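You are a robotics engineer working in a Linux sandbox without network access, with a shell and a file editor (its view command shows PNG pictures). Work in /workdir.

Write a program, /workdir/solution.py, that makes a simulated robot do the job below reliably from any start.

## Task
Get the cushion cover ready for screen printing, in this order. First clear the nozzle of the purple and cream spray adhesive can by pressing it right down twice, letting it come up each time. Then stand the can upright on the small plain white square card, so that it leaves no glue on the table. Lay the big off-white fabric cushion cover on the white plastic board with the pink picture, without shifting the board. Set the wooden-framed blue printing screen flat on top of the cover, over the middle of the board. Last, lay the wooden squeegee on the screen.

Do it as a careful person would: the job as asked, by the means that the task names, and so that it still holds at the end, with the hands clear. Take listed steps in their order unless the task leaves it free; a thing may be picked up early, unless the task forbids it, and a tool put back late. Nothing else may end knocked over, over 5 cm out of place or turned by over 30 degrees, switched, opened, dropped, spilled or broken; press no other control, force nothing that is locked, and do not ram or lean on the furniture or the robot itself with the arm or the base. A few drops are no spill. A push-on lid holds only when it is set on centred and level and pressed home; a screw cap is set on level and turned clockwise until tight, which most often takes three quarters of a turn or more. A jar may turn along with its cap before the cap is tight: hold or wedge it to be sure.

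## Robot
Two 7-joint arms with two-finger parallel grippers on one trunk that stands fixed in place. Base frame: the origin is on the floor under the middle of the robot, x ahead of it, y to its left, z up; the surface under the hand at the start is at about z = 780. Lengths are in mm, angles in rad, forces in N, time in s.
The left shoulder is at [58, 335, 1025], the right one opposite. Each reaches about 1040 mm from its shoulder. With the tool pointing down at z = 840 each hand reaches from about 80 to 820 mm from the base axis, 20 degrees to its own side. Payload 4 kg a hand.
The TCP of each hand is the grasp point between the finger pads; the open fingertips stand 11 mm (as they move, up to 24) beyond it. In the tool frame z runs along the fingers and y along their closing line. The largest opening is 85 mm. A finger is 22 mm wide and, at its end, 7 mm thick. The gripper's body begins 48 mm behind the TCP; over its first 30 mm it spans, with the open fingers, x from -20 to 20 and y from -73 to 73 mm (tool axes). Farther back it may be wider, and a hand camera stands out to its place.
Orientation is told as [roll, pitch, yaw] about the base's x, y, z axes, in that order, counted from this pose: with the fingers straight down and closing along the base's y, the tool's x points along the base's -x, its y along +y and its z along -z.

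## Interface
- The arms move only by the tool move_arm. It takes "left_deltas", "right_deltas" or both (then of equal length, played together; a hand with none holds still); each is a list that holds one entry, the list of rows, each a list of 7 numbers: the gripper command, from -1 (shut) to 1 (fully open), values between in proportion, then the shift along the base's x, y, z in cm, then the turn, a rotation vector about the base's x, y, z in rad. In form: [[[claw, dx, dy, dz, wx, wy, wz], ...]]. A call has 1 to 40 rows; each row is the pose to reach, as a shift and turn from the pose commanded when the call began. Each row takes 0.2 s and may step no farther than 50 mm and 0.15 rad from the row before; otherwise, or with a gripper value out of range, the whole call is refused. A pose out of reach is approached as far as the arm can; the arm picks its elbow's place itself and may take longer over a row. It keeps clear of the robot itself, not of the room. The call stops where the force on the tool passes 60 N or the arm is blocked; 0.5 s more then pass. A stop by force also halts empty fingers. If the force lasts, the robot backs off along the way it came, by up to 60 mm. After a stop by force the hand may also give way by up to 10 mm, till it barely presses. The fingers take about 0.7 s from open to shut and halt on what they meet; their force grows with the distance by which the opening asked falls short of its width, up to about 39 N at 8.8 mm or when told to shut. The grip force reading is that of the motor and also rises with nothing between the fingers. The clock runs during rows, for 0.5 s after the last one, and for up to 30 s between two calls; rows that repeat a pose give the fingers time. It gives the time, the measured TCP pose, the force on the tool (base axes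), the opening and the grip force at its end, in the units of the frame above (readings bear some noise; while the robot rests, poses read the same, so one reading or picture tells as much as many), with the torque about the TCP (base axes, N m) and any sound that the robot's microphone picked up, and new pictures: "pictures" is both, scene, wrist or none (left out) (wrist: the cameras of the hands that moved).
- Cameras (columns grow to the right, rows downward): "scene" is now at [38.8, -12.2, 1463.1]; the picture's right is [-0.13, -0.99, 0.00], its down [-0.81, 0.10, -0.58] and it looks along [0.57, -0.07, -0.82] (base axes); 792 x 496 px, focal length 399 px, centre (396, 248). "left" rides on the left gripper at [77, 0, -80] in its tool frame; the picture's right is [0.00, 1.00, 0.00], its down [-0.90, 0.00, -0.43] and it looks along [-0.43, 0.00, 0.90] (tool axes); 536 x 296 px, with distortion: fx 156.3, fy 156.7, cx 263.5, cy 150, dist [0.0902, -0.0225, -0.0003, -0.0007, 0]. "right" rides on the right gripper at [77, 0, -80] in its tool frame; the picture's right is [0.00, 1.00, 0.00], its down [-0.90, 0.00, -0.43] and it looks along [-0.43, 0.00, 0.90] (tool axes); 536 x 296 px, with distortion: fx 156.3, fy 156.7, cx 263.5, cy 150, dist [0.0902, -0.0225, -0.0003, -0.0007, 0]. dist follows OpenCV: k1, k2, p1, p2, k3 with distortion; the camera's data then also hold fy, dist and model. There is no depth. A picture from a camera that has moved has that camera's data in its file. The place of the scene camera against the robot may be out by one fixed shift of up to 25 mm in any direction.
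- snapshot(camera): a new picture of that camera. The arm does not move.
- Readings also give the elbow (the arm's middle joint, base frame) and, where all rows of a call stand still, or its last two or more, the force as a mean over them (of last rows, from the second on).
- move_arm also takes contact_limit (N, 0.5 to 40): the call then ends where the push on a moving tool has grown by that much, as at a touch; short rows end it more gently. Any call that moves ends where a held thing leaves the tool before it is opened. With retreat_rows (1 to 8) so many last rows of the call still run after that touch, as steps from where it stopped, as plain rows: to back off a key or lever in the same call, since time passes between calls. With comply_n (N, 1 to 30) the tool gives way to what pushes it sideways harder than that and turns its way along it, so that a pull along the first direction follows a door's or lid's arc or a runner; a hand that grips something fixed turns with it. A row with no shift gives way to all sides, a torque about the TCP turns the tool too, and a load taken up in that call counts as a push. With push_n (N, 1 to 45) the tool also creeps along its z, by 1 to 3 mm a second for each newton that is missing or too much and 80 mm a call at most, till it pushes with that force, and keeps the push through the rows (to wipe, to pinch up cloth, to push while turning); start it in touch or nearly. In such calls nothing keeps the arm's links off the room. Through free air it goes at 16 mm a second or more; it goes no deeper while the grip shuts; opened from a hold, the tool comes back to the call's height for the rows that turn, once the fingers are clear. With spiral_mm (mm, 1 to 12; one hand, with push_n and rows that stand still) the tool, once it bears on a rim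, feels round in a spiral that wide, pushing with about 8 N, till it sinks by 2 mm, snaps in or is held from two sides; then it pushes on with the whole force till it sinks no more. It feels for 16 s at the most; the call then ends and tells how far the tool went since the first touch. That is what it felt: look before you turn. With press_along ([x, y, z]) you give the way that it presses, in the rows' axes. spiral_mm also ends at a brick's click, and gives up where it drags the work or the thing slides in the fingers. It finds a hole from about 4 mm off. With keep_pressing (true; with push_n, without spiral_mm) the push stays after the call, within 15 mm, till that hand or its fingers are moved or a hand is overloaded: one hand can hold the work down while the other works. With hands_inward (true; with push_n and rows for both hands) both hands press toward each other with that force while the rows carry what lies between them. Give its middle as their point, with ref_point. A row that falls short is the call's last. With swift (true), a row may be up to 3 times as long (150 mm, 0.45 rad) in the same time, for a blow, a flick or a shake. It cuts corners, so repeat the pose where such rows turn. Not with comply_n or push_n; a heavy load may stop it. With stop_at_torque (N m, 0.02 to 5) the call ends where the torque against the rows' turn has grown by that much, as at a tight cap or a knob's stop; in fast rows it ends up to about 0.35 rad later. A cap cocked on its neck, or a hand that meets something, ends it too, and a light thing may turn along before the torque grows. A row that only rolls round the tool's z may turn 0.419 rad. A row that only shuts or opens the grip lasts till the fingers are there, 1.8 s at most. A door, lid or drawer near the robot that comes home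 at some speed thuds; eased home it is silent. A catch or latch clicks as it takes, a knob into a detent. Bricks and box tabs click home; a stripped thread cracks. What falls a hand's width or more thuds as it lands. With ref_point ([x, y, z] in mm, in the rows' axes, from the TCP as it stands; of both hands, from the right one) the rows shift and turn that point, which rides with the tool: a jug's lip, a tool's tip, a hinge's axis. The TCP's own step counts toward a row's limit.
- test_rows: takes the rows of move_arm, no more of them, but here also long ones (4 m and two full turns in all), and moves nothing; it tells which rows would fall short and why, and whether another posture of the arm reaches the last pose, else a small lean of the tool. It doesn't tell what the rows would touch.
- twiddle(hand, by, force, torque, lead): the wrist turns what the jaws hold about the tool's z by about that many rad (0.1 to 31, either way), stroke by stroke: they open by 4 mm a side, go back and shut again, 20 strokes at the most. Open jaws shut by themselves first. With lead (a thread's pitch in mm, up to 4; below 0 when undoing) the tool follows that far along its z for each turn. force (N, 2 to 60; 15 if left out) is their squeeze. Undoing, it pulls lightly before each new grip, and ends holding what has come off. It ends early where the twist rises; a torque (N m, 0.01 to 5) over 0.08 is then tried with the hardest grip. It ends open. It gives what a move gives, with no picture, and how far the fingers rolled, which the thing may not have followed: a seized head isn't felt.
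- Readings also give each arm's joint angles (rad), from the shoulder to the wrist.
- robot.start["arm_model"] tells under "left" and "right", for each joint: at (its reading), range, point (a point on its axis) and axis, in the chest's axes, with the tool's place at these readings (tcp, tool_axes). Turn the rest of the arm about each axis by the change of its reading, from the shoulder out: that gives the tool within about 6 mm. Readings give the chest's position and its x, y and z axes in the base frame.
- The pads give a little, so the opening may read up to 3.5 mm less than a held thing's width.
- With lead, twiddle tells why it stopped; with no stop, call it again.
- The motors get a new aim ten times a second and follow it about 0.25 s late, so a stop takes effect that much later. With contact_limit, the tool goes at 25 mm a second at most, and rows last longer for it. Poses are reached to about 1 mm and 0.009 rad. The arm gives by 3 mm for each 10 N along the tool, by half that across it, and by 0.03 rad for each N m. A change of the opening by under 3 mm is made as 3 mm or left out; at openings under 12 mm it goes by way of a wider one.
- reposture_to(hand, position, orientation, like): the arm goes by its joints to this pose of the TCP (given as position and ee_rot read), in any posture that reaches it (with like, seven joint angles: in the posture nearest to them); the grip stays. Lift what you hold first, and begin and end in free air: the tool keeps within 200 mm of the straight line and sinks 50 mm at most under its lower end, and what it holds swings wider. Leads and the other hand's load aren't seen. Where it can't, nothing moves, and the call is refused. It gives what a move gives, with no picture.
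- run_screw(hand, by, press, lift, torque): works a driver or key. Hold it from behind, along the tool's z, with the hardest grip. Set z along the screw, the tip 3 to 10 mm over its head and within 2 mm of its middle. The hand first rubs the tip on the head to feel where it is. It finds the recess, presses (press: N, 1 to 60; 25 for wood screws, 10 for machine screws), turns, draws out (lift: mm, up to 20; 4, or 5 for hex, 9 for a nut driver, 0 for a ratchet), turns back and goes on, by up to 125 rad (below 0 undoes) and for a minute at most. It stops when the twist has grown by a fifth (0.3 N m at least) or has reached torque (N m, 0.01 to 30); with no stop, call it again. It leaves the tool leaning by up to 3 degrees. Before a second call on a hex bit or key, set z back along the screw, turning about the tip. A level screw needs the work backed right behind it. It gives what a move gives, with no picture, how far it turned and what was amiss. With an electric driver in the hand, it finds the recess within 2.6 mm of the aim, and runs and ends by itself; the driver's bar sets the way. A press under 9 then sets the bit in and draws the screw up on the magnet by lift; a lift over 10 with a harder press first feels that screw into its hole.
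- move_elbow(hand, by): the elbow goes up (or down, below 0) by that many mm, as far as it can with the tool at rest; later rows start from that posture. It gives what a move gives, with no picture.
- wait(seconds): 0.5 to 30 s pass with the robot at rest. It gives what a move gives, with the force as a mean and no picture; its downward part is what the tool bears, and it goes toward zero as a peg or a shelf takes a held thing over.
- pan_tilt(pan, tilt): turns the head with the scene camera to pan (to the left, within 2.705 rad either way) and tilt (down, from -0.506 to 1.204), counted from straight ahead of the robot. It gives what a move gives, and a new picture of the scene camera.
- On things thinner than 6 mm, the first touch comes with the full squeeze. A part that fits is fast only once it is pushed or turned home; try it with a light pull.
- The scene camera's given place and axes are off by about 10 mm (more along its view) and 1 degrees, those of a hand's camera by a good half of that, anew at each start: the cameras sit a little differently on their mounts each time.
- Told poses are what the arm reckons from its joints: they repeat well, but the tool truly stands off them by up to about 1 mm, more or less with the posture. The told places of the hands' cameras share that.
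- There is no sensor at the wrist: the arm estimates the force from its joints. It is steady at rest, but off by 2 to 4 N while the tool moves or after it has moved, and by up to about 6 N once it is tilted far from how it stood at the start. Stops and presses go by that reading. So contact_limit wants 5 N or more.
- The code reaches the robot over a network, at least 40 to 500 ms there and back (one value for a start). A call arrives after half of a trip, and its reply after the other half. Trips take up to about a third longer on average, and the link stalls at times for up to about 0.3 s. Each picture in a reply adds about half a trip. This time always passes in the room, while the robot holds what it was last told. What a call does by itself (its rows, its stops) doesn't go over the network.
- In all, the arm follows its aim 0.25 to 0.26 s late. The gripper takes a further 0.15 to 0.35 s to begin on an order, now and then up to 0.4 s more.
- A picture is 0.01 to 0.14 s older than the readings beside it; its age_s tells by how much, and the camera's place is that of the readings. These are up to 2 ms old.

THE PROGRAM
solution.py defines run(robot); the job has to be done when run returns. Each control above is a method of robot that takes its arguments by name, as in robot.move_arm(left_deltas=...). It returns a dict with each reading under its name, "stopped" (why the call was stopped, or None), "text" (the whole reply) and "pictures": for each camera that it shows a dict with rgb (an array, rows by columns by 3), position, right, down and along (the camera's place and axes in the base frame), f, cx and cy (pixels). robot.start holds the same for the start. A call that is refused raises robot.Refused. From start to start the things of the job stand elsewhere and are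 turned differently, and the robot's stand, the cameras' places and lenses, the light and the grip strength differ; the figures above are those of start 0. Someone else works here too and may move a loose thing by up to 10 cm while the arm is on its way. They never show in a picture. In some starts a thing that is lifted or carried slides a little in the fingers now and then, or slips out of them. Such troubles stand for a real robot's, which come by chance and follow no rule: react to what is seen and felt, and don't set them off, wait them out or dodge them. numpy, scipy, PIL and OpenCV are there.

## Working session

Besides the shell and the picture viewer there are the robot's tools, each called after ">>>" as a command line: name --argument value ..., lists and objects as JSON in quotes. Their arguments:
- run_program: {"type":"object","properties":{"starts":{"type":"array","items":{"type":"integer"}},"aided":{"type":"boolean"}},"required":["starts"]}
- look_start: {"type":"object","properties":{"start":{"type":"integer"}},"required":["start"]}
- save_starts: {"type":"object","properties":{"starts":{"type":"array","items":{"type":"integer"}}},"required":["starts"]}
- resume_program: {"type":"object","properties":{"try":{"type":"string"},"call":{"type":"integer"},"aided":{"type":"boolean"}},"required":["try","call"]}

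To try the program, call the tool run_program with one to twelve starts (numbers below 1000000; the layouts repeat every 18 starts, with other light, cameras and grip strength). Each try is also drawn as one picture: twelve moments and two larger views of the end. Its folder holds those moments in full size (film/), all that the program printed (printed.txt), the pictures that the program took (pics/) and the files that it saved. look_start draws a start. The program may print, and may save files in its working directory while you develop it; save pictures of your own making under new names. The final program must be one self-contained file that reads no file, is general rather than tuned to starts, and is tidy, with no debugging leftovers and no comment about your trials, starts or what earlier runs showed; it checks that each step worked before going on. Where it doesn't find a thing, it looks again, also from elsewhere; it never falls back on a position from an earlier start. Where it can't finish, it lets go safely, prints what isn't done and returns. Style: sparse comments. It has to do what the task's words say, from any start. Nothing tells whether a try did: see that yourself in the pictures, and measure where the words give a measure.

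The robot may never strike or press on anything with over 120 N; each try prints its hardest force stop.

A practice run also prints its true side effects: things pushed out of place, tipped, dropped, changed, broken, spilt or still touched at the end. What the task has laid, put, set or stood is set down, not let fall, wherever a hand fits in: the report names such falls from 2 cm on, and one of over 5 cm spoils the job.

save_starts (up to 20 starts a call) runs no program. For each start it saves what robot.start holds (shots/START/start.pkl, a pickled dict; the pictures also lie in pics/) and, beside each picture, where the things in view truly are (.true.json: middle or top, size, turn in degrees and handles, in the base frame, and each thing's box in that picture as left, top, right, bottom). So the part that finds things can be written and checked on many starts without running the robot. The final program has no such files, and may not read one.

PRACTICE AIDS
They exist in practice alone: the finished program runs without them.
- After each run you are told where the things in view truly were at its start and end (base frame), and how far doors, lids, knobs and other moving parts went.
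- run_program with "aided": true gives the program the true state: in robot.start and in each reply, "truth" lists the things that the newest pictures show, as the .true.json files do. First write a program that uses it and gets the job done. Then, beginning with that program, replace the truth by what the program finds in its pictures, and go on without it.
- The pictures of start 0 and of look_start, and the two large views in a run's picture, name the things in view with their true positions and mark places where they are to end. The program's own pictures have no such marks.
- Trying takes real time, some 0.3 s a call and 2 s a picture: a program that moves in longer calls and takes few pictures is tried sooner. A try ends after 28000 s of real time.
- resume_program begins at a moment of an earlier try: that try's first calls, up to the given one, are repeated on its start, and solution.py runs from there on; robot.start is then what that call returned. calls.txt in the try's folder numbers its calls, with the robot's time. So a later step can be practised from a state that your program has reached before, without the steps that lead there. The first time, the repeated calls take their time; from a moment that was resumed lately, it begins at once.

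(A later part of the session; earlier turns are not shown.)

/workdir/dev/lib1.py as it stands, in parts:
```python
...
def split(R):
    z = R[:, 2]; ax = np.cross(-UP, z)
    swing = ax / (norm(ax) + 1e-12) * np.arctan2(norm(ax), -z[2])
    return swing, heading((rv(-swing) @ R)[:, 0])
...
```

>>> run_program --starts '[2,16,127,128,132,133,134,135,137,138,141,143]'

```text
start 2: the program ran to its end; ended at 430 s after 241 calls; force stops 0; side effects: none; picture: runs/014_start2/film.png
truly, at the start (base frame, mm): spray adhesive can middle [733.0, -6.0, 888.0], turned 80.0 degrees; test card middle [887.0, -199.0, 781.0], turned -4.0 degrees; calico cushion cover middle [433.0, -364.0, 781.0], its own corners [[676.0, -603.0, 782.0], [677.0, -133.0, 781.0], [190.0, -133.0, 782.0], [189.0, -600.0, 782.0]], 100% lying open; plastic board middle [346.0, 60.0, 781.0], turned 94.0 degrees; printing screen middle [400.0, 500.0, 791.0], turned -171.0 degrees; squeegee middle [640.0, 344.0, 791.0], turned 90.0 degrees
truly, at the end (base frame, mm): spray nozzle middle [889.0, -198.0, 1010.0], slid to -0.0 (shut 0.0, open 3.0); spray adhesive can middle [889.0, -198.0, 890.0], turned 63.0 degrees; test card middle [887.0, -199.0, 781.0], turned -4.0 degrees; calico cushion cover middle [362.0, 69.0, 782.0], its own corners [[602.0, -172.0, 781.0], [596.0, 278.0, 781.0], [142.0, 295.0, 753.0], [122.0, -159.0, 756.0]], 100% lying open; printing screen middle [348.0, 61.0, 795.0], turned 94.0 degrees; squeegee middle [348.0, 60.0, 796.0], turned 140.0 degrees; masking tape roll middle [443.0, -679.0, 803.0], turned 110.0 degrees
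truly, parts that move: spray nozzle slides from 0 (shut) to 3 (open) mm: -0 at the start, -0 to -0 on the way, -0 at the end

start 16: the program ran to its end; ended at 320 s after 214 calls; force stops 0; side effects: none; picture: runs/014_start16/film.png
truly, at the start (base frame, mm): spray nozzle middle [561.0, -107.0, 1009.0], slid to -0.0 (shut 0.0, open 3.0); spray adhesive can middle [561.0, -107.0, 888.0], turned -6.0 degrees; test card middle [328.0, 132.0, 781.0], turned 30.0 degrees; calico cushion cover middle [867.0, 514.0, 781.0], its own corners [[624.0, 753.0, 782.0], [623.0, 283.0, 781.0], [1110.0, 283.0, 782.0], [1111.0, 750.0, 782.0]], 100% lying open; plastic board middle [905.0, 121.0, 781.0], turned 93.0 degrees; printing screen middle [947.0, -326.0, 791.0], turned 88.0 degrees; squeegee middle [660.0, -194.0, 791.0], turned -90.0 degrees; rubber drum of the hand roller middle [320.0, -700.0, 801.0], turned to -0.2 degrees (shut -36000.0, open 36000.0); hand roller middle [321.0, -795.0, 797.0], turned -90.0 degrees
truly, at the end (base frame, mm): spray nozzle middle [328.0, 132.0, 1010.0], slid to -0.0 (shut 0.0, open 3.0); spray adhesive can middle [328.0, 132.0, 890.0], turned -36.0 degrees; test card middle [328.0, 132.0, 781.0], turned 30.0 degrees; calico cushion cover middle [875.0, 114.0, 783.0], its own corners [[627.0, 342.0, 782.0], [648.0, -126.0, 783.0], [1057.0, -24.0, 781.0], [1114.0, 352.0, 785.0]], 96% lying open; printing screen middle [907.0, 123.0, 796.0], turned 92.0 degrees; squeegee middle [906.0, 122.0, 797.0], turned 17.0 degrees
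truly, parts that move: spray nozzle slides from 0 (shut) to 3 (open) mm: -0 at the start, -0 to -0 on the way, -0 at the end; rubber drum of the hand roller turns from -36000 (shut) to 36000 (open) degrees: -0.2 at the start, -0.2 to -0.2 on the way, -0.2 at the end
Stopped: the screen is not to be seen.

start 127: the program ran to its end; ended at 301 s after 204 calls; force stops 0; side effects: none; picture: runs/014_start127/film.png
truly, at the start (base frame, mm): spray nozzle middle [777.0, -10.0, 1009.0], slid to -0.0 (shut 0.0, open 3.0); spray adhesive can middle [777.0, -10.0, 888.0], turned 164.0 degrees; test card middle [970.0, -135.0, 781.0], turned 21.0 degrees; calico cushion cover middle [433.0, -364.0, 781.0], its own corners [[676.0, -603.0, 782.0], [677.0, -133.0, 781.0], [191.0, -133.0, 782.0], [189.0, -600.0, 782.0]], 100% lying open; plastic board middle [395.0, 49.0, 781.0], turned -97.0 degrees; printing screen middle [466.0, 659.0, 791.0], turned 83.0 degrees; squeegee middle [640.0, 344.0, 791.0], turned 90.0 degrees; masking tape roll middle [444.0, -679.0, 803.0], turned 110.0 degrees
truly, at the end (base frame, mm): spray nozzle middle [957.0, -126.0, 1010.0], slid to -0.0 (shut 0.0, open 3.0); spray adhesive can middle [957.0, -126.0, 890.0], turned 153.0 degrees; test card middle [970.0, -135.0, 781.0], turned 21.0 degrees; calico cushion cover middle [412.0, 54.0, 783.0], its own corners [[655.0, -184.0, 783.0], [629.0, 267.0, 781.0], [179.0, 277.0, 781.0], [168.0, -180.0, 783.0]], 100% lying open; printing screen middle [395.0, 50.0, 795.0], turned 84.0 degrees; squeegee middle [395.0, 52.0, 796.0], turned 144.0 degrees; masking tape roll middle [444.0, -679.0, 803.0], turned 110.0 degrees
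truly, parts that move: spray nozzle slides from 0 (shut) to 3 (open) mm: -0 at the start, -0 to -0 on the way, -0 at the end
Stopped: the screen is not to be seen.

start 128: the program ran to its end; ended at 335 s after 231 calls; force stops 0; side effects: none; picture: runs/014_start128/film.png
truly, at the start (base frame, mm): spray nozzle middle [733.0, -6.0, 1009.0], slid to -0.0 (shut 0.0, open 3.0); spray adhesive can middle [733.0, -6.0, 888.0], turned 80.0 degrees; test card middle [887.0, -199.0, 781.0], turned -4.0 degrees; calico cushion cover middle [433.0, -364.0, 781.0], its own corners [[676.0, -603.0, 782.0], [677.0, -133.0, 781.0], [191.0, -133.0, 782.0], [189.0, -600.0, 782.0]], 100% lying open; plastic board middle [346.0, 60.0, 781.0], turned 94.0 degrees; printing screen middle [400.0, 500.0, 791.0], turned -171.0 degrees; squeegee middle [640.0, 344.0, 791.0], turned 90.0 degrees; masking tape roll middle [444.0, -679.0, 803.0], turned 110.0 degrees
truly, at the end (base frame, mm): spray nozzle middle [889.0, -197.0, 1010.0], slid to -0.0 (shut 0.0, open 3.0); spray adhesive can middle [889.0, -197.0, 890.0], turned 62.0 degrees; test card middle [887.0, -199.0, 781.0], turned -4.0 degrees; calico cushion cover middle [361.0, 65.0, 783.0], its own corners [[597.0, -173.0, 788.0], [564.0, 280.0, 781.0], [171.0, 285.0, 781.0], [115.0, -154.0, 758.0]], 98% lying open; printing screen middle [346.0, 62.0, 795.0], turned 94.0 degrees; squeegee middle [346.0, 63.0, 797.0], turned 140.0 degrees; masking tape roll middle [444.0, -679.0, 803.0], turned 110.0 degrees
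truly, parts that move: spray nozzle slides from 0 (shut) to 3 (open) mm: -0 at the start, -0 to -0 on the way, -0 at the end

start 132: the program ran to its end; ended at 245 s after 180 calls; force stops 0; side effects: none; picture: runs/014_start132/film.png
truly, at the start (base frame, mm): spray nozzle middle [850.0, 275.0, 1009.0], slid to -0.0 (shut 0.0, open 3.0); spray adhesive can middle [850.0, 275.0, 888.0], turned 119.0 degrees; test card middle [862.0, -97.0, 781.0], turned -99.0 degrees; calico cushion cover middle [483.0, -314.0, 781.0], its own corners [[726.0, -553.0, 782.0], [727.0, -83.0, 781.0], [241.0, -83.0, 782.0], [239.0, -550.0, 782.0]], 100% lying open; plastic board middle [496.0, 134.0, 781.0], turned 90.0 degrees; printing screen middle [403.0, 565.0, 791.0], turned 179.0 degrees; squeegee middle [690.0, 394.0, 791.0], turned 90.0 degrees
truly, at the end (base frame, mm): spray nozzle middle [864.0, -98.0, 1010.0], slid to -0.0 (shut 0.0, open 3.0); spray adhesive can middle [864.0, -98.0, 890.0], turned 95.0 degrees; test card middle [862.0, -97.0, 781.0], turned -99.0 degrees; calico cushion cover middle [486.0, 135.0, 783.0], its own corners [[730.0, -96.0, 785.0], [682.0, 355.0, 781.0], [289.0, 366.0, 785.0], [242.0, -95.0, 787.0]], 97% lying open; printing screen middle [499.0, 131.0, 796.0], turned -90.0 degrees; squeegee middle [502.0, 129.0, 797.0], turned 90.0 degrees; masking tape roll middle [493.0, -629.0, 803.0], turned 110.0 degrees
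truly, parts that move: spray nozzle slides from 0 (shut) to 3 (open) mm: -0 at the start, -0 to -0 on the way, -0 at the end

start 133: the program ran to its end; ended at 256 s after 133 calls; force stops 0; side effects: none; picture: runs/014_start133/film.png
truly, at the start (base frame, mm): spray nozzle middle [768.0, 181.0, 1009.0], slid to -0.0 (shut 0.0, open 3.0); spray adhesive can middle [768.0, 181.0, 888.0], turned 19.0 degrees; test card middle [943.0, 56.0, 781.0], turned -1.0 degrees; calico cushion cover middle [483.0, -314.0, 781.0], its own corners [[726.0, -553.0, 782.0], [727.0, -83.0, 781.0], [241.0, -83.0, 782.0], [239.0, -550.0, 782.0]], 100% lying open; plastic board middle [496.0, 134.0, 781.0], turned 90.0 degrees; printing screen middle [378.0, 553.0, 791.0], turned 25.0 degrees; squeegee middle [690.0, 394.0, 791.0], turned 90.0 degrees
truly, at the end (base frame, mm): spray nozzle middle [945.0, 57.0, 1010.0], slid to -0.0 (shut 0.0, open 3.0); spray adhesive can middle [945.0, 57.0, 890.0], turned 31.0 degrees; test card middle [943.0, 56.0, 781.0], turned -1.0 degrees; calico cushion cover middle [483.0, -312.0, 781.0], its own corners [[725.0, -552.0, 782.0], [716.0, -90.0, 781.0], [251.0, -86.0, 781.0], [238.0, -546.0, 782.0]], 100% lying open; plastic board middle [496.0, 134.0, 781.0], turned 90.0 degrees; printing screen middle [452.0, 686.0, 791.0], turned 25.0 degrees; squeegee middle [784.0, 489.0, 791.0], turned 136.0 degrees; masking tape roll middle [493.0, -629.0, 803.0], turned 110.0 degrees
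truly, parts that move: spray nozzle slides from 0 (shut) to 3 (open) mm: -0 at the start, -0 to -0 on the way, -0 at the end
Stopped: the arm could not follow its path.
Not done: lay the cover on the board; set the screen on the cover; lay the squeegee on the screen.

start 134: the program ran to its end; ended at 282 s after 168 calls; force stops 0; side effects: none; picture: runs/014_start134/film.png
truly, at the start (base frame, mm): spray nozzle middle [751.0, 1.0, 1009.0], slid to -0.0 (shut 0.0, open 3.0); spray adhesive can middle [751.0, 1.0, 888.0], turned 90.0 degrees; test card middle [850.0, -409.0, 781.0], turned -12.0 degrees; calico cushion cover middle [433.0, -414.0, 781.0], its own corners [[676.0, -653.0, 782.0], [677.0, -183.0, 781.0], [190.0, -183.0, 782.0], [189.0, -650.0, 782.0]], 100% lying open; plastic board middle [481.0, 14.0, 781.0], turned 91.0 degrees; printing screen middle [371.0, 547.0, 791.0], turned -84.0 degrees; squeegee middle [640.0, 294.0, 791.0], turned 90.0 degrees
truly, at the end (base frame, mm): spray nozzle middle [852.0, -407.0, 1010.0], slid to -0.0 (shut 0.0, open 3.0); spray adhesive can middle [852.0, -407.0, 890.0], turned 59.0 degrees; test card middle [850.0, -409.0, 781.0], turned -12.0 degrees; calico cushion cover middle [461.0, 20.0, 782.0], its own corners [[703.0, -218.0, 783.0], [693.0, 240.0, 793.0], [232.0, 246.0, 785.0], [216.0, -214.0, 783.0]], 100% lying open; printing screen middle [485.0, 14.0, 795.0], turned -73.0 degrees; squeegee middle [487.0, 13.0, 796.0], turned 92.0 degrees
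truly, parts that move: spray nozzle slides from 0 (shut) to 3 (open) mm: -0 at the start, -0 to -0 on the way, -0 at the end

start 135: the program ran to its end; ended at 284 s after 196 calls; force stops 0; side effects: none; picture: runs/014_start135/film.png
truly, at the start (base frame, mm): spray nozzle middle [814.0, 149.0, 1009.0], slid to -0.0 (shut 0.0, open 3.0); spray adhesive can middle [814.0, 149.0, 888.0], turned 68.0 degrees; test card middle [900.0, -113.0, 781.0], turned -21.0 degrees; calico cushion cover middle [483.0, -364.0, 781.0], its own corners [[726.0, -603.0, 782.0], [727.0, -133.0, 781.0], [240.0, -133.0, 782.0], [239.0, -600.0, 782.0]], 100% lying open; plastic board middle [529.0, 46.0, 781.0], turned 88.0 degrees; printing screen middle [389.0, 475.0, 791.0], turned 38.0 degrees; squeegee middle [690.0, 344.0, 791.0], turned 90.0 degrees
truly, at the end (base frame, mm): spray nozzle middle [901.0, -112.0, 1010.0], slid to -0.0 (shut 0.0, open 3.0); spray adhesive can middle [901.0, -112.0, 890.0], turned 49.0 degrees; test card middle [900.0, -113.0, 781.0], turned -21.0 degrees; calico cushion cover middle [497.0, 54.0, 782.0], its own corners [[736.0, -188.0, 783.0], [734.0, 273.0, 781.0], [272.0, 283.0, 781.0], [248.0, -174.0, 785.0]], 100% lying open; plastic board middle [529.0, 46.0, 781.0], turned 88.0 degrees; printing screen middle [528.0, 44.0, 795.0], turned 88.0 degrees; squeegee middle [526.0, 46.0, 796.0], turned 178.0 degrees; masking tape roll middle [493.0, -679.0, 803.0], turned 110.0 degrees
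truly, parts that move: spray nozzle slides from 0 (shut) to 3 (open) mm: -0 at the start, -0 to -0 on the way, -0 at the end

start 137: the program ran to its end; ended at 300 s after 185 calls; force stops 0; side effects: none; picture: runs/014_start137/film.png
truly, at the start (base frame, mm): spray nozzle middle [790.0, 160.0, 1009.0], slid to -0.0 (shut 0.0, open 3.0); spray adhesive can middle [790.0, 160.0, 888.0], turned 30.0 degrees; test card middle [860.0, -159.0, 781.0], turned 12.0 degrees; calico cushion cover middle [483.0, -314.0, 781.0], its own corners [[726.0, -553.0, 782.0], [727.0, -83.0, 781.0], [241.0, -83.0, 782.0], [239.0, -550.0, 782.0]], 100% lying open; plastic board middle [496.0, 134.0, 781.0], turned 90.0 degrees; printing screen middle [400.0, 599.0, 791.0], turned -104.0 degrees; squeegee middle [690.0, 394.0, 791.0], turned 90.0 degrees
truly, at the end (base frame, mm): spray nozzle middle [861.0, -157.0, 1010.0], slid to -0.0 (shut 0.0, open 3.0); spray adhesive can middle [861.0, -157.0, 890.0], turned 8.0 degrees; test card middle [860.0, -159.0, 781.0], turned 12.0 degrees; calico cushion cover middle [481.0, 138.0, 783.0], its own corners [[721.0, -100.0, 783.0], [716.0, 355.0, 788.0], [259.0, 368.0, 785.0], [234.0, -91.0, 786.0]], 99% lying open; printing screen middle [496.0, 135.0, 795.0], turned -90.0 degrees; squeegee middle [500.0, 131.0, 796.0], turned 90.0 degrees; masking tape roll middle [493.0, -629.0, 803.0], turned 110.0 degrees
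truly, parts that move: spray nozzle slides from 0 (shut) to 3 (open) mm: -0 at the start, -0 to -0 on the way, -0 at the end

start 138: the program ran to its end; ended at 316 s after 185 calls; force stops 0; side effects: none; picture: runs/014_start138/film.png
truly, at the start (base frame, mm): spray nozzle middle [767.0, -87.0, 1009.0], slid to -0.0 (shut 0.0, open 3.0); spray adhesive can middle [767.0, -87.0, 888.0], turned 163.0 degrees; test card middle [1009.0, -97.0, 781.0], turned -24.0 degrees; calico cushion cover middle [483.0, -364.0, 781.0], its own corners [[726.0, -603.0, 782.0], [727.0, -133.0, 781.0], [240.0, -133.0, 782.0], [239.0, -600.0, 782.0]], 100% lying open; plastic board middle [496.0, 84.0, 781.0], turned 90.0 degrees; printing screen middle [416.0, 413.0, 791.0], turned 90.0 degrees; squeegee middle [690.0, 344.0, 791.0], turned 90.0 degrees
truly, at the end (base frame, mm): spray nozzle middle [961.0, -93.0, 1010.0], slid to -0.0 (shut 0.0, open 3.0); spray adhesive can middle [961.0, -93.0, 890.0], turned 159.0 degrees; test card middle [1009.0, -97.0, 781.0], turned -24.0 degrees; calico cushion cover middle [483.0, 92.0, 783.0], its own corners [[727.0, -144.0, 783.0], [713.0, 316.0, 781.0], [260.0, 319.0, 782.0], [239.0, -143.0, 783.0]], 100% lying open; printing screen middle [499.0, 83.0, 795.0], turned 105.0 degrees; squeegee middle [499.0, 84.0, 796.0], turned 90.0 degrees; masking tape roll middle [493.0, -679.0, 803.0], turned 110.0 degrees
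truly, parts that move: spray nozzle slides from 0 (shut) to 3 (open) mm: -0 at the start, -0 to -0 on the way, -0 at the end

start 141: the program ran to its end; ended at 261 s after 189 calls; force stops 0; side effects: none; picture: runs/014_start141/film.png
truly, at the start (base frame, mm): spray nozzle middle [776.0, -62.0, 1009.0], slid to -0.0 (shut 0.0, open 3.0); spray adhesive can middle [776.0, -62.0, 888.0], turned 99.0 degrees; test card middle [1009.0, -262.0, 781.0], turned -86.0 degrees; calico cushion cover middle [433.0, -514.0, 781.0], its own corners [[676.0, -753.0, 782.0], [677.0, -283.0, 781.0], [190.0, -283.0, 782.0], [189.0, -750.0, 782.0]], 100% lying open; plastic board middle [361.0, -64.0, 781.0], turned -90.0 degrees; printing screen middle [346.0, 371.0, 791.0], turned -166.0 degrees; squeegee middle [640.0, 194.0, 791.0], turned 90.0 degrees
truly, at the end (base frame, mm): spray nozzle middle [983.0, -259.0, 1010.0], slid to -0.0 (shut 0.0, open 3.0); spray adhesive can middle [983.0, -259.0, 890.0], turned 82.0 degrees; test card middle [1009.0, -262.0, 781.0], turned -86.0 degrees; calico cushion cover middle [382.0, -54.0, 782.0], its own corners [[625.0, -293.0, 782.0], [619.0, 165.0, 781.0], [155.0, 168.0, 763.0], [140.0, -288.0, 769.0]], 100% lying open; printing screen middle [361.0, -62.0, 795.0], turned 90.0 degrees; squeegee middle [361.0, -62.0, 796.0], turned 135.0 degrees
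truly, parts that move: spray nozzle slides from 0 (shut) to 3 (open) mm: -0 at the start, -0 to -0 on the way, -0 at the end

start 143: the program ran to its end; ended at 285 s after 190 calls; force stops 0; side effects: none; picture: runs/014_start143/film.png
truly, at the start (base frame, mm): spray nozzle middle [830.0, -15.0, 1009.0], slid to -0.0 (shut 0.0, open 3.0); spray adhesive can middle [830.0, -15.0, 888.0], turned 172.0 degrees; test card middle [966.0, -178.0, 781.0], turned 4.0 degrees; calico cushion cover middle [433.0, -364.0, 781.0], its own corners [[676.0, -603.0, 782.0], [677.0, -133.0, 781.0], [190.0, -133.0, 782.0], [189.0, -600.0, 782.0]], 100% lying open; plastic board middle [404.0, 57.0, 781.0], turned -84.0 degrees; printing screen middle [297.0, 498.0, 791.0], turned 4.0 degrees; squeegee middle [640.0, 344.0, 791.0], turned 90.0 degrees
truly, at the end (base frame, mm): spray nozzle middle [967.0, -177.0, 1010.0], slid to -0.0 (shut 0.0, open 3.0); spray adhesive can middle [967.0, -177.0, 890.0], turned 160.0 degrees; test card middle [966.0, -178.0, 781.0], turned 4.0 degrees; calico cushion cover middle [421.0, 64.0, 782.0], its own corners [[664.0, -174.0, 782.0], [656.0, 283.0, 781.0], [189.0, 287.0, 789.0], [177.0, -172.0, 782.0]], 100% lying open; printing screen middle [406.0, 58.0, 795.0], turned -84.0 degrees; squeegee middle [407.0, 57.0, 796.0], turned 96.0 degrees; masking tape roll middle [443.0, -679.0, 803.0], turned 110.0 degrees
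truly, parts that move: spray nozzle slides from 0 (shut) to 3 (open) mm: -0 at the start, -0 to -0 on the way, -0 at the end
```

```bash
cd /workdir; python dev/sum.py 014; grep -v "search" runs/014_start133/trace.txt | tail -32 | cut -c1-210; for s in 2 16 127 128 132 134 135 137 138 141 143; do grep -B1 "spot screen" runs/014_start$s/trace.txt | tail -2 | tr '\n' ' '; echo; done
```

```text
== 2 (L2) T428 g22 droop0.13 el1226 press1 stand1 move7 drag1 | 
   234 pinch w3.4 w3.4 True ; drawn 1.00 w3.4 w3.0 ; 324   play 8 l[473. 299. 812.] F[-1. -1. -2.] w28.1 el1375 e..STOP stopped in row 8 (left hand): the force on the tool changed by as much  g21 ; 346   play 6 l[470. 301. 840.] F[-3. -1. -0.] w0.0 el1389 er..STOP stopped in row 6 (left hand): the held thing left the tool; the comman  g16
== 16 (L16) T319 g30 droop0.01 el1076 press1 stand1 move4 drag1 | Stopped: the screen is not to be seen.
   165 pinch w3.1 w2.5 True ; drawn 1.00 w3.1 w2.8 ; 264 spot screen -> None  ; 264 spot screen -> None  ; 278 spot screen -> None  ; 296 spot screen -> None  ; 319 spot screen -> None 
== 127 (L1) T300 g28 droop0.02 el1198 press1 stand1 move3 drag1 | Stopped: the screen is not to be seen.
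   66 spot card -> None  ; 153 pinch w2.0 True ; drawn 1.00 w2.4 w2.0 ; 246 spot screen -> None  ; 246 spot screen -> None  ; 258 spot screen -> None  ; 278 spot screen -> None  ; 300 spot screen -> None 
== 128 (L2) T335 g26 droop0.13 el1225 press1 stand1 move6 drag1 | 
   76 spot card -> None  ; 79 spot card -> None  ; 184 pinch w2.4 w2.1 True ; drawn 1.00 w2.4 w2.1 ; 236   play 8 l[475. 298. 813.] F[-2.  1.  0.] w27.9 el1373 e..STOP stopped in row 8 (left hand): the force on the tool changed by as much  g25 ; 238   play 2 l[474. 298. 813.] F[-2.  0.  0.] w27.9 el1374 e..STOP stopped in row 2 (left hand): the force on the tool changed by as much  g25 ; 238 lower left 805.13 -> False  ; 257   play 8 l[437. 147. 816.] F[-2.  0. -1.] w27.9 el1373 e..STOP stopped in row 8 (left hand): the force on the tool changed by as much  g25 ; 258   play 2 l[437. 147. 816.] F[-2.  2.  0.] w27.9 el1373 e..STOP stopped in row 2 (left hand): the force on the tool changed by as much  g25 ; 258 lower left 807.63 -> False 
== 132 (L6) T245 g41 droop0.01 el1205 press1 stand1 move4 drag1 | 
   155 pinch w2.3 w2.7 True ; drawn 1.00 w2.3 w1.5
== 133 (L7) T255 g30 droop0.02 el1195 press1 stand1 move2 drag1 | Stopped: the arm could not follow its path.
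Not done: lay the cover on the board; set the screen on the cover; lay the squeegee on the screen.
   236   play 1 r[ 275. -113.  813.] F[-0. -1.  0.] w0.0 el1391..STOP stopped in row 1 (right hand): the held thing left the tool; the comma  g0 ; 236 pinch w0.0 path') ; 238   play 10 l[ 690. -108.  808.] F[ 0. -0.  3.] w2.4 el122..STOP stopped in row 3 (left hand): the force on the tool changed by as much  g30 ; 238 lower left 757.70 -> False 
== 134 (L8) T280 g29 droop0.03 el1212 press1 stand1 move3 drag1 | 
   57 spot card -> None  ; 170 pinch w3.5 w2.4 True ; drawn 1.00 w3.5 w2.4
== 135 (L9) T283 g45 droop0.01 el1211 press1 stand1 move4 drag1 | 
   68 spot card -> None  ; 71 spot card -> None  ; 74 spot card -> None  ; 76 spot card -> None  ; 191 pinch w2.4 True ; drawn 1.00 w2.4 w2.4
== 137 (L11) T299 g28 droop0.02 el1207 press1 stand1 move4 drag1 | 
   66 spot card -> None  ; 70 spot card -> None  ; 196 pinch w2.3 True ; drawn 1.00 w2.3 w2.1
== 138 (L12) T315 g29 droop0.12 el1187 press1 stand1 move4 drag1 | 
   80 spot card -> None  ; 84 spot card -> None  ; 127   play 8 l[414. 408. 812.] F[-0. -1. -1.] w28.1 el1393 e..STOP stopped in row 8 (left hand): the force on the tool changed by as much  g29 ; 128   play 2 l[414. 408. 812.] F[-1.  1. -0.] w28.1 el1393 e..STOP stopped in row 2 (left hand): the force on the tool changed by as much  g29 ; 128 lower left 805.13 -> False  ; 212 pinch w3.1 True ; drawn 1.00 w2.3 w2.7
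== 141 (L15) T261 g21 droop0.04 el1194 press1 stand1 move4 drag1 | 
   53 spot card -> None  ; 55 spot card -> None  ; 58 spot card -> None  ; 60 spot card -> None  ; 162 pinch w3.2 w4.4 True ; drawn 1.00 w2.9 w2.9
== 143 (L17) T284 g43 droop0.02 el1199 press1 stand1 move4 drag1 | 
   57 spot card -> None  ; 59 spot card -> None  ; 179 pinch w2.5 True ; drawn 1.00 w2.9 w2.5
181   play 6 l[680. 396. 847.] F[ 0. -1. -1.] w68.7 el1248 err 1   g30
184   play 7 l[730. 443. 848.] F[ 1.  0. -1.] w68.7 el1240 err 1   g30
186   play 6 l[774. 482. 848.] F[ 0. -1. -1.] w68.7 el1225 err 1   g30
188   play 8 l[773. 481. 811.] F[-0.  0.  1.] w68.7 el1211 err 1   g30
188 lower left 810.08 -> True 
190   play 3 l[774. 481. 810.] F[-0.  0.  1.] w85.2 el1211 err 1   g0
192   play 5 l[773. 482. 925.] F[ 1. -0.  1.] w85.2 el1247 err 1   g0
192 spot squeegee -> (785,487,136) 
204   swing l[ 521.  450. 1150.] F[-0.  0.  2.] w85.2 el1445 dq0.02 by2.87 in11.8 
204 spot cover -> (484,-316,-0) 
204 spot screen -> (450,686,115) 
204 spot squeegee -> (784,490,136) 
204 spot board -> (496,134,0) 
204 plan_drag  -> ({l:((left [ 695. -114.    0.] [1. 1. 0.] 69.00 -0.77 0.36) [0. 0. 0.]) r:((right [ 273. -115.    0.] [-1.  1.  0.] 69.00 0.79 -0.18) [1. 0. 0.])} ) 9s
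218   swing l[ 702.  251. 1071.] F[-0. -0.  1.] w85.2 el1387 dq0.02 by0.54 in14.4 
221   swing l[715. -85. 914.] F[ 1. -0.  1.] w85.2 el1247 dq0.01 by0.55 in2.7 
226   swing r[250. -89. 913.] F[0. 1. 1.] w85.2 el1426 dq0.02 by1.41 in4.7 
226 spot cover -> (484,-318,0) 
226 spot board -> (496,134,-0) 
230   play 4 l[715. -85. 829.] F[-0. -0.  1.] w69.3 el1222 r[250. -89. 829.] F[-0. -0.  1.] w69.3 el1398 err 1 1   g0
232   play 3 l[716. -85. 805.] F[ 0. -0.  1.] w69.3 el1211 r[250. -90. 803.] F[0. 0. 0.] w69.3 el1386 err 1 1   g0
235   play 11 l[ 689. -108.  808.] F[1. 0. 5.] w2.4 el1223 r[ 276. -112.  808.] F[-1. -0.  5.] w0.3 el1388 err 2 2   g30
236   play 1 r[ 275. -113.  813.] F[-0. -1.  0.] w0.0 el1391 err 2 STOP stopped in row 1 (right hand): the held thing left the tool; the comma  g0
236 pinch_up RAISED Stuck('the arm could not follow its path')
238   play 10 l[ 690. -108.  808.] F[ 0. -0.  3.] w2.4 el1224 err 50 STOP stopped in row 3 (left hand): the force on the tool changed by as much  g30
238 lower left 757.70 -> False 
240   play 3 l[ 689. -108.  807.] F[0. 1. 2.] w27.3 el1224 err 1   g0
242   play 6 l[666. -86. 931.] F[-0.  0.  1.] w27.3 el1295 err 1   g0
246   swing l[ 520.  450. 1150.] F[ 0. -1.  2.] w27.3 el1445 dq0.11 by1.10 in4.0 
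248   play 3 l[ 521.  450. 1150.] F[ 0. -1.  2.] w85.2 el1445 err 1   g0
253   swing r[ 520. -451. 1150.] F[-1.  1.  0.] w0.0 el1445 dq0.12 by1.31 in4.4 
255   play 3 r[ 520. -450. 1150.] F[-1.  1. -1.] w85.2 el1445 err 0   g0
428 search  -> (0.37 (345,60,5))  428 spot screen -> (346,60,4)  
319 search  -> (0.34 (908,124,0))  319 spot screen -> None  
300 search  -> (0.30 (397,48,175))  300 spot screen -> None  
335 search  -> (0.37 (345,61,5))  335 spot screen -> (345,61,4)  
245 search  -> (0.41 (500,131,0))  245 spot screen -> (500,131,-0)  
280 search  -> (0.36 (485,15,15))  280 spot screen -> (485,14,17)  
283 search  -> (0.36 (526,44,0))  283 spot screen -> (526,44,178)  
299 search  -> (0.37 (497,133,0))  299 spot screen -> (496,134,180)  
315 search  -> (0.39 (498,84,15))  315 spot screen -> (498,83,15)  
261 search  -> (0.39 (359,-62,0))  261 spot screen -> (359,-61,180)  
284 search  -> (0.41 (404,57,5))  284 spot screen -> (404,58,6)  
```

```bash
cd /workdir && for s in 16 132 128 137; do ls runs/014_start$s/pics/*left.png | tail -1; done; cat > /tmp/last.py <<'E'
import sys,glob,cv2,numpy as np
run=sys.argv[1]; ims=[]
for s in sys.argv[2:]:
    im=cv2.imread(sorted(glob.glob(f'/workdir/runs/{run}_start{s}/pics/*scene.png'))[-1])[110:470,170:620]
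    im=cv2.resize(im,None,fx=1.15,fy=1.15,interpolation=cv2.INTER_CUBIC)
    cv2.putText(im,s,(5,20),0,0.7,(0,255,255),2); ims.append(im)
while len(ims)%3: ims.append(0*ims[0])
cv2.imwrite('/tmp/m.png',np.vstack([np.hstack(ims[i:i+3]) for i in range(0,len(ims),3)]))
E
cp /tmp/last.py dev/last.py; python dev/last.py 014 16 132 128 137 2 135; for s in 2 16 127 128 132 133 134 135 137 138 141 143; do echo $s $(grep "play 11 " runs/014_start$s/trace.txt | grep -v STOP | grep -o -E "[lr]\[[^]]*\] F\[[^]]*\] w[0-9.]+" | sed -E 's/\[[^]]*\] F\[[^]]*\] w//'); done
```

```text
runs/014_start16/pics/235_left.png
runs/014_start132/pics/198_left.png
runs/014_start128/pics/254_left.png
runs/014_start137/pics/207_left.png
2 l3.4 r3.4
16 l3.1 r2.5
127 l2.4 r1.1 r2.0
128 l2.4 r2.1
132 l2.3 r2.7
133 l2.4 r0.3
134 l3.5 r2.4
135 l2.4 r0.3 r2.4
137 l2.3 r0.0 r2.3
138 l2.7 r1.2 r3.1
141 l3.2 r4.4
143 l2.9 r1.1 r2.5
```

View /tmp/m.png

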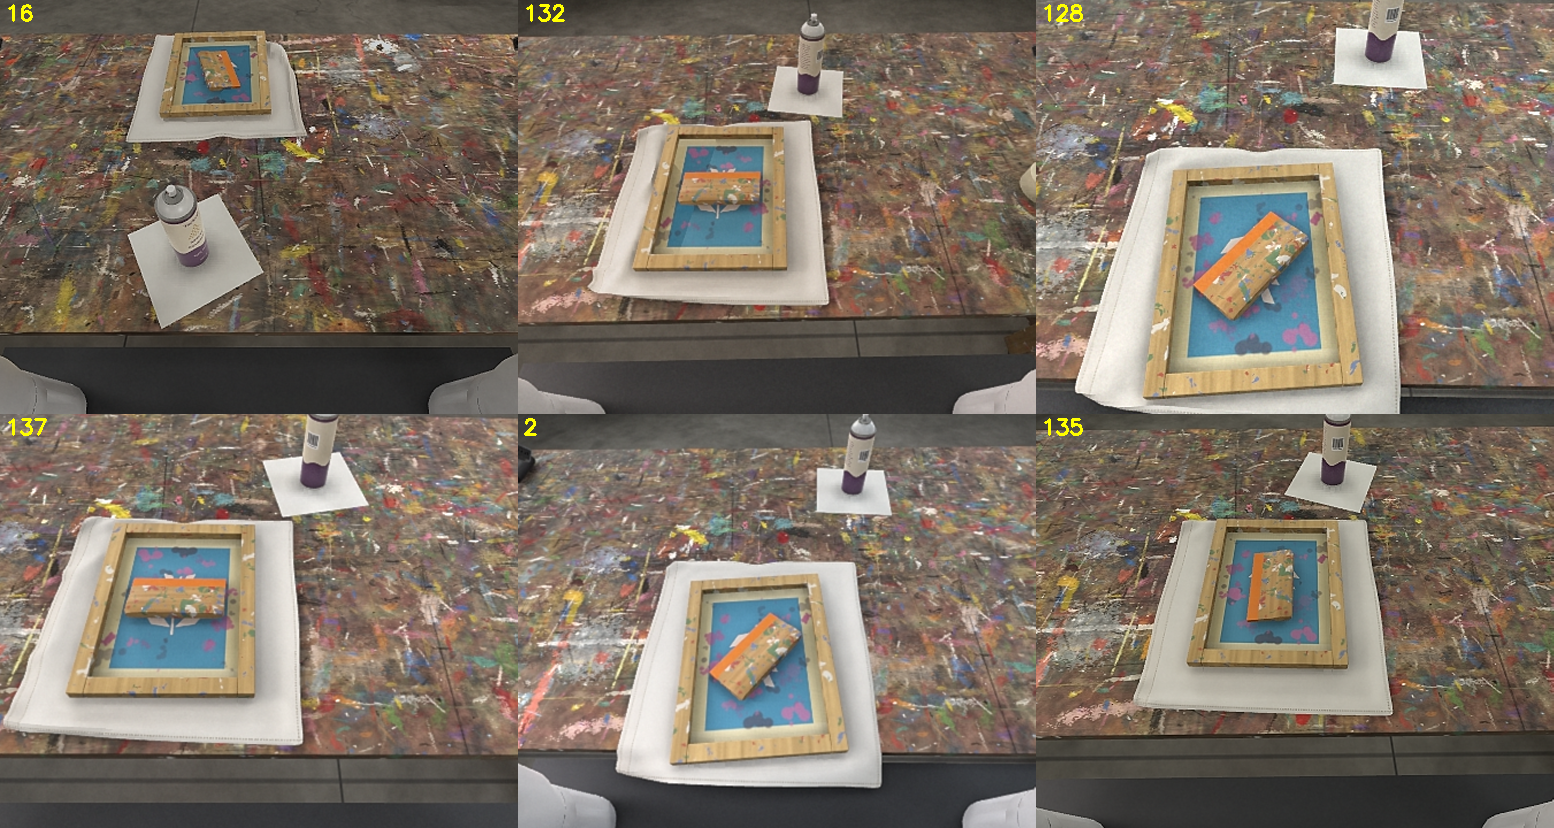

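```bash
cd /workdir && cat > dev/laid.py <<'E'
"""Scene picture just after the cover was laid."""
import sys,glob,cv2,re,json,numpy as np
run=sys.argv[1]; ims=[]
for s in sys.argv[2:]:
    d=f'/workdir/runs/{run}_start{s}'
    L=open(d+'/trace.txt').read().splitlines()
    i=max(k for k,l in enumerate(L) if 'draw_cover' in l)
    t=float(next(l for l in L[i:] if 'spot cover' in l).split()[0])
    calls=[l.split() for l in open(d+'/calls.txt') if l[0].isdigit()]
    snaps=[float(c[1]) for c in calls if c[3] in('snapshot','pan_tilt')]
    pics=sorted(f for f in glob.glob(d+'/pics/*.png') if '/000_' not in f)
    assert len(pics)==len(snaps),(len(pics),len(snaps))
    f=next(p for p,ts in zip(pics,snaps) if ts>=t-1 and 'scene' in p)
    im=cv2.imread(f)[110:480,170:570] if int(s)%18!=16 else cv2.resize(cv2.imread(f)[110:295,260:460],None,fx=2,fy=2,interpolation=cv2.INTER_CUBIC)
    cv2.putText(im,s,(5,20),0,0.7,(0,255,255),2); ims.append(im)
while len(ims)%4: ims.append(0*ims[0])
cv2.imwrite('/tmp/m.png',np.vstack([np.hstack(ims[i:i+4]) for i in range(0,len(ims),4)]))
E
python dev/laid.py 014 16 132 128 137 127 134 135 138; grep -A8 "pinch_up" runs/014_start132/trace.txt | cut -c1-170;  grep "plan_drag" runs/014_start132/trace.txt; grep -A10 "pinch_up" runs/014_start135/trace.txt | cut -c1-170
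```

```text
155 pinch_up  -> True 
157   play 3 l[ 686. -110.  848.] F[1. 2. 0.] w2.3 el1238 r[ 276. -112.  849.] F[ 1. -1. -2.] w1.5 el1406 err 4 2   g41
159   play 5 l[688.   7. 848.] F[-0.  3. -2.] w2.3 el1270 r[276.   4. 850.] F[ 1. -0. -0.] w1.5 el1396 err 4 1   g41
161   play 5 l[693. 124. 849.] F[-0.  1.  0.] w2.3 el1282 r[275. 117. 851.] F[ 0.  0. -1.] w1.5 el1377 err 2 1   g41
163   play 5 l[694. 242. 851.] F[-1. -0.  1.] w2.3 el1282 r[275. 233. 852.] F[-0.  1.  1.] w1.5 el1348 err 1 1   g40
164   play 4 l[696. 335. 848.] F[ 1. -1. -0.] w2.3 el1269 r[276. 324. 851.] F[-1.  0. -1.] w1.5 el1315 err 1 2   g41
164 draw_cover  -> 1.00 
166   play 4 l[696. 335. 813.] F[-1. -0.  1.] w2.3 el1256 r[276. 324. 822.] F[-1.  0.  1.] w1.5 el1301 err 0 2   g41
168   play 8 l[721. 360. 885.] F[1. 2. 2.] w30.4 el1254 r[276. 324. 890.] F[-1. -0. -0.] w30.4 el1332 err 1 1   g0
131 plan_drag  -> ({l:((left [ 694. -115.    0.] [1. 1. 0.] 69.00 -0.78 0.36) [0. 0. 0.]) r:((right [ 273. -115.    0.] [-1.  1.  0.] 69.00 0.79 -0.18) [1. 0. 0.])} ) 7s
191 pinch_up  -> True 
192   play 3 l[ 682. -156.  846.] F[ 1.  1. -2.] w2.4 el1253 r[ 274. -163.  848.] F[ 2.  1. -1.] w2.4 el1416 err 6 3   g45
194   play 5 l[696. -44. 846.] F[ 0. -0.  1.] w2.4 el1276 r[287. -48. 851.] F[ 1.  2. -0.] w2.4 el1393 err 6 1   g45
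196   play 5 l[710.  69. 844.] F[ 1.  0. -1.] w2.4 el1284 r[300.  63. 851.] F[1. 2. 1.] w2.4 el1358 err 8 1   g45
198   play 4 l[711. 160. 844.] F[ 0.  0. -2.] w2.4 el1290 r[302. 155. 852.] F[ 0.  0. -2.] w2.4 el1323 err 7 1   g45
199   play 4 l[712. 250. 844.] F[ 0. -2. -1.] w2.4 el1286 r[303. 244. 850.] F[ 2. -1. -2.] w2.4 el1275 err 7 1   g45
199 draw_cover  -> 1.00 
201   play 4 l[711. 250. 810.] F[-1. -0.  3.] w2.4 el1273 r[303. 244. 818.] F[ 0.  1. -1.] w2.4 el1262 err 6 0   g44
204   play 8 l[735. 274. 879.] F[ 1. -0. -2.] w30.4 el1280 r[278. 269. 889.] F[ 1.  2. -1.] w30.4 el1282 err 7 0   g0
207   play 10 l[695. -53. 890.] F[ 0. -0. -0.] w30.4 el1292 r[286. -60. 896.] F[ 2.  3. -1.] w30.4 el1411 err 7 1   g0
211   swing l[ 520.  450. 1150.] F[ 0.  1. -1.] w30.4 el1445 dq0.08 by1.00 in4.2 
```

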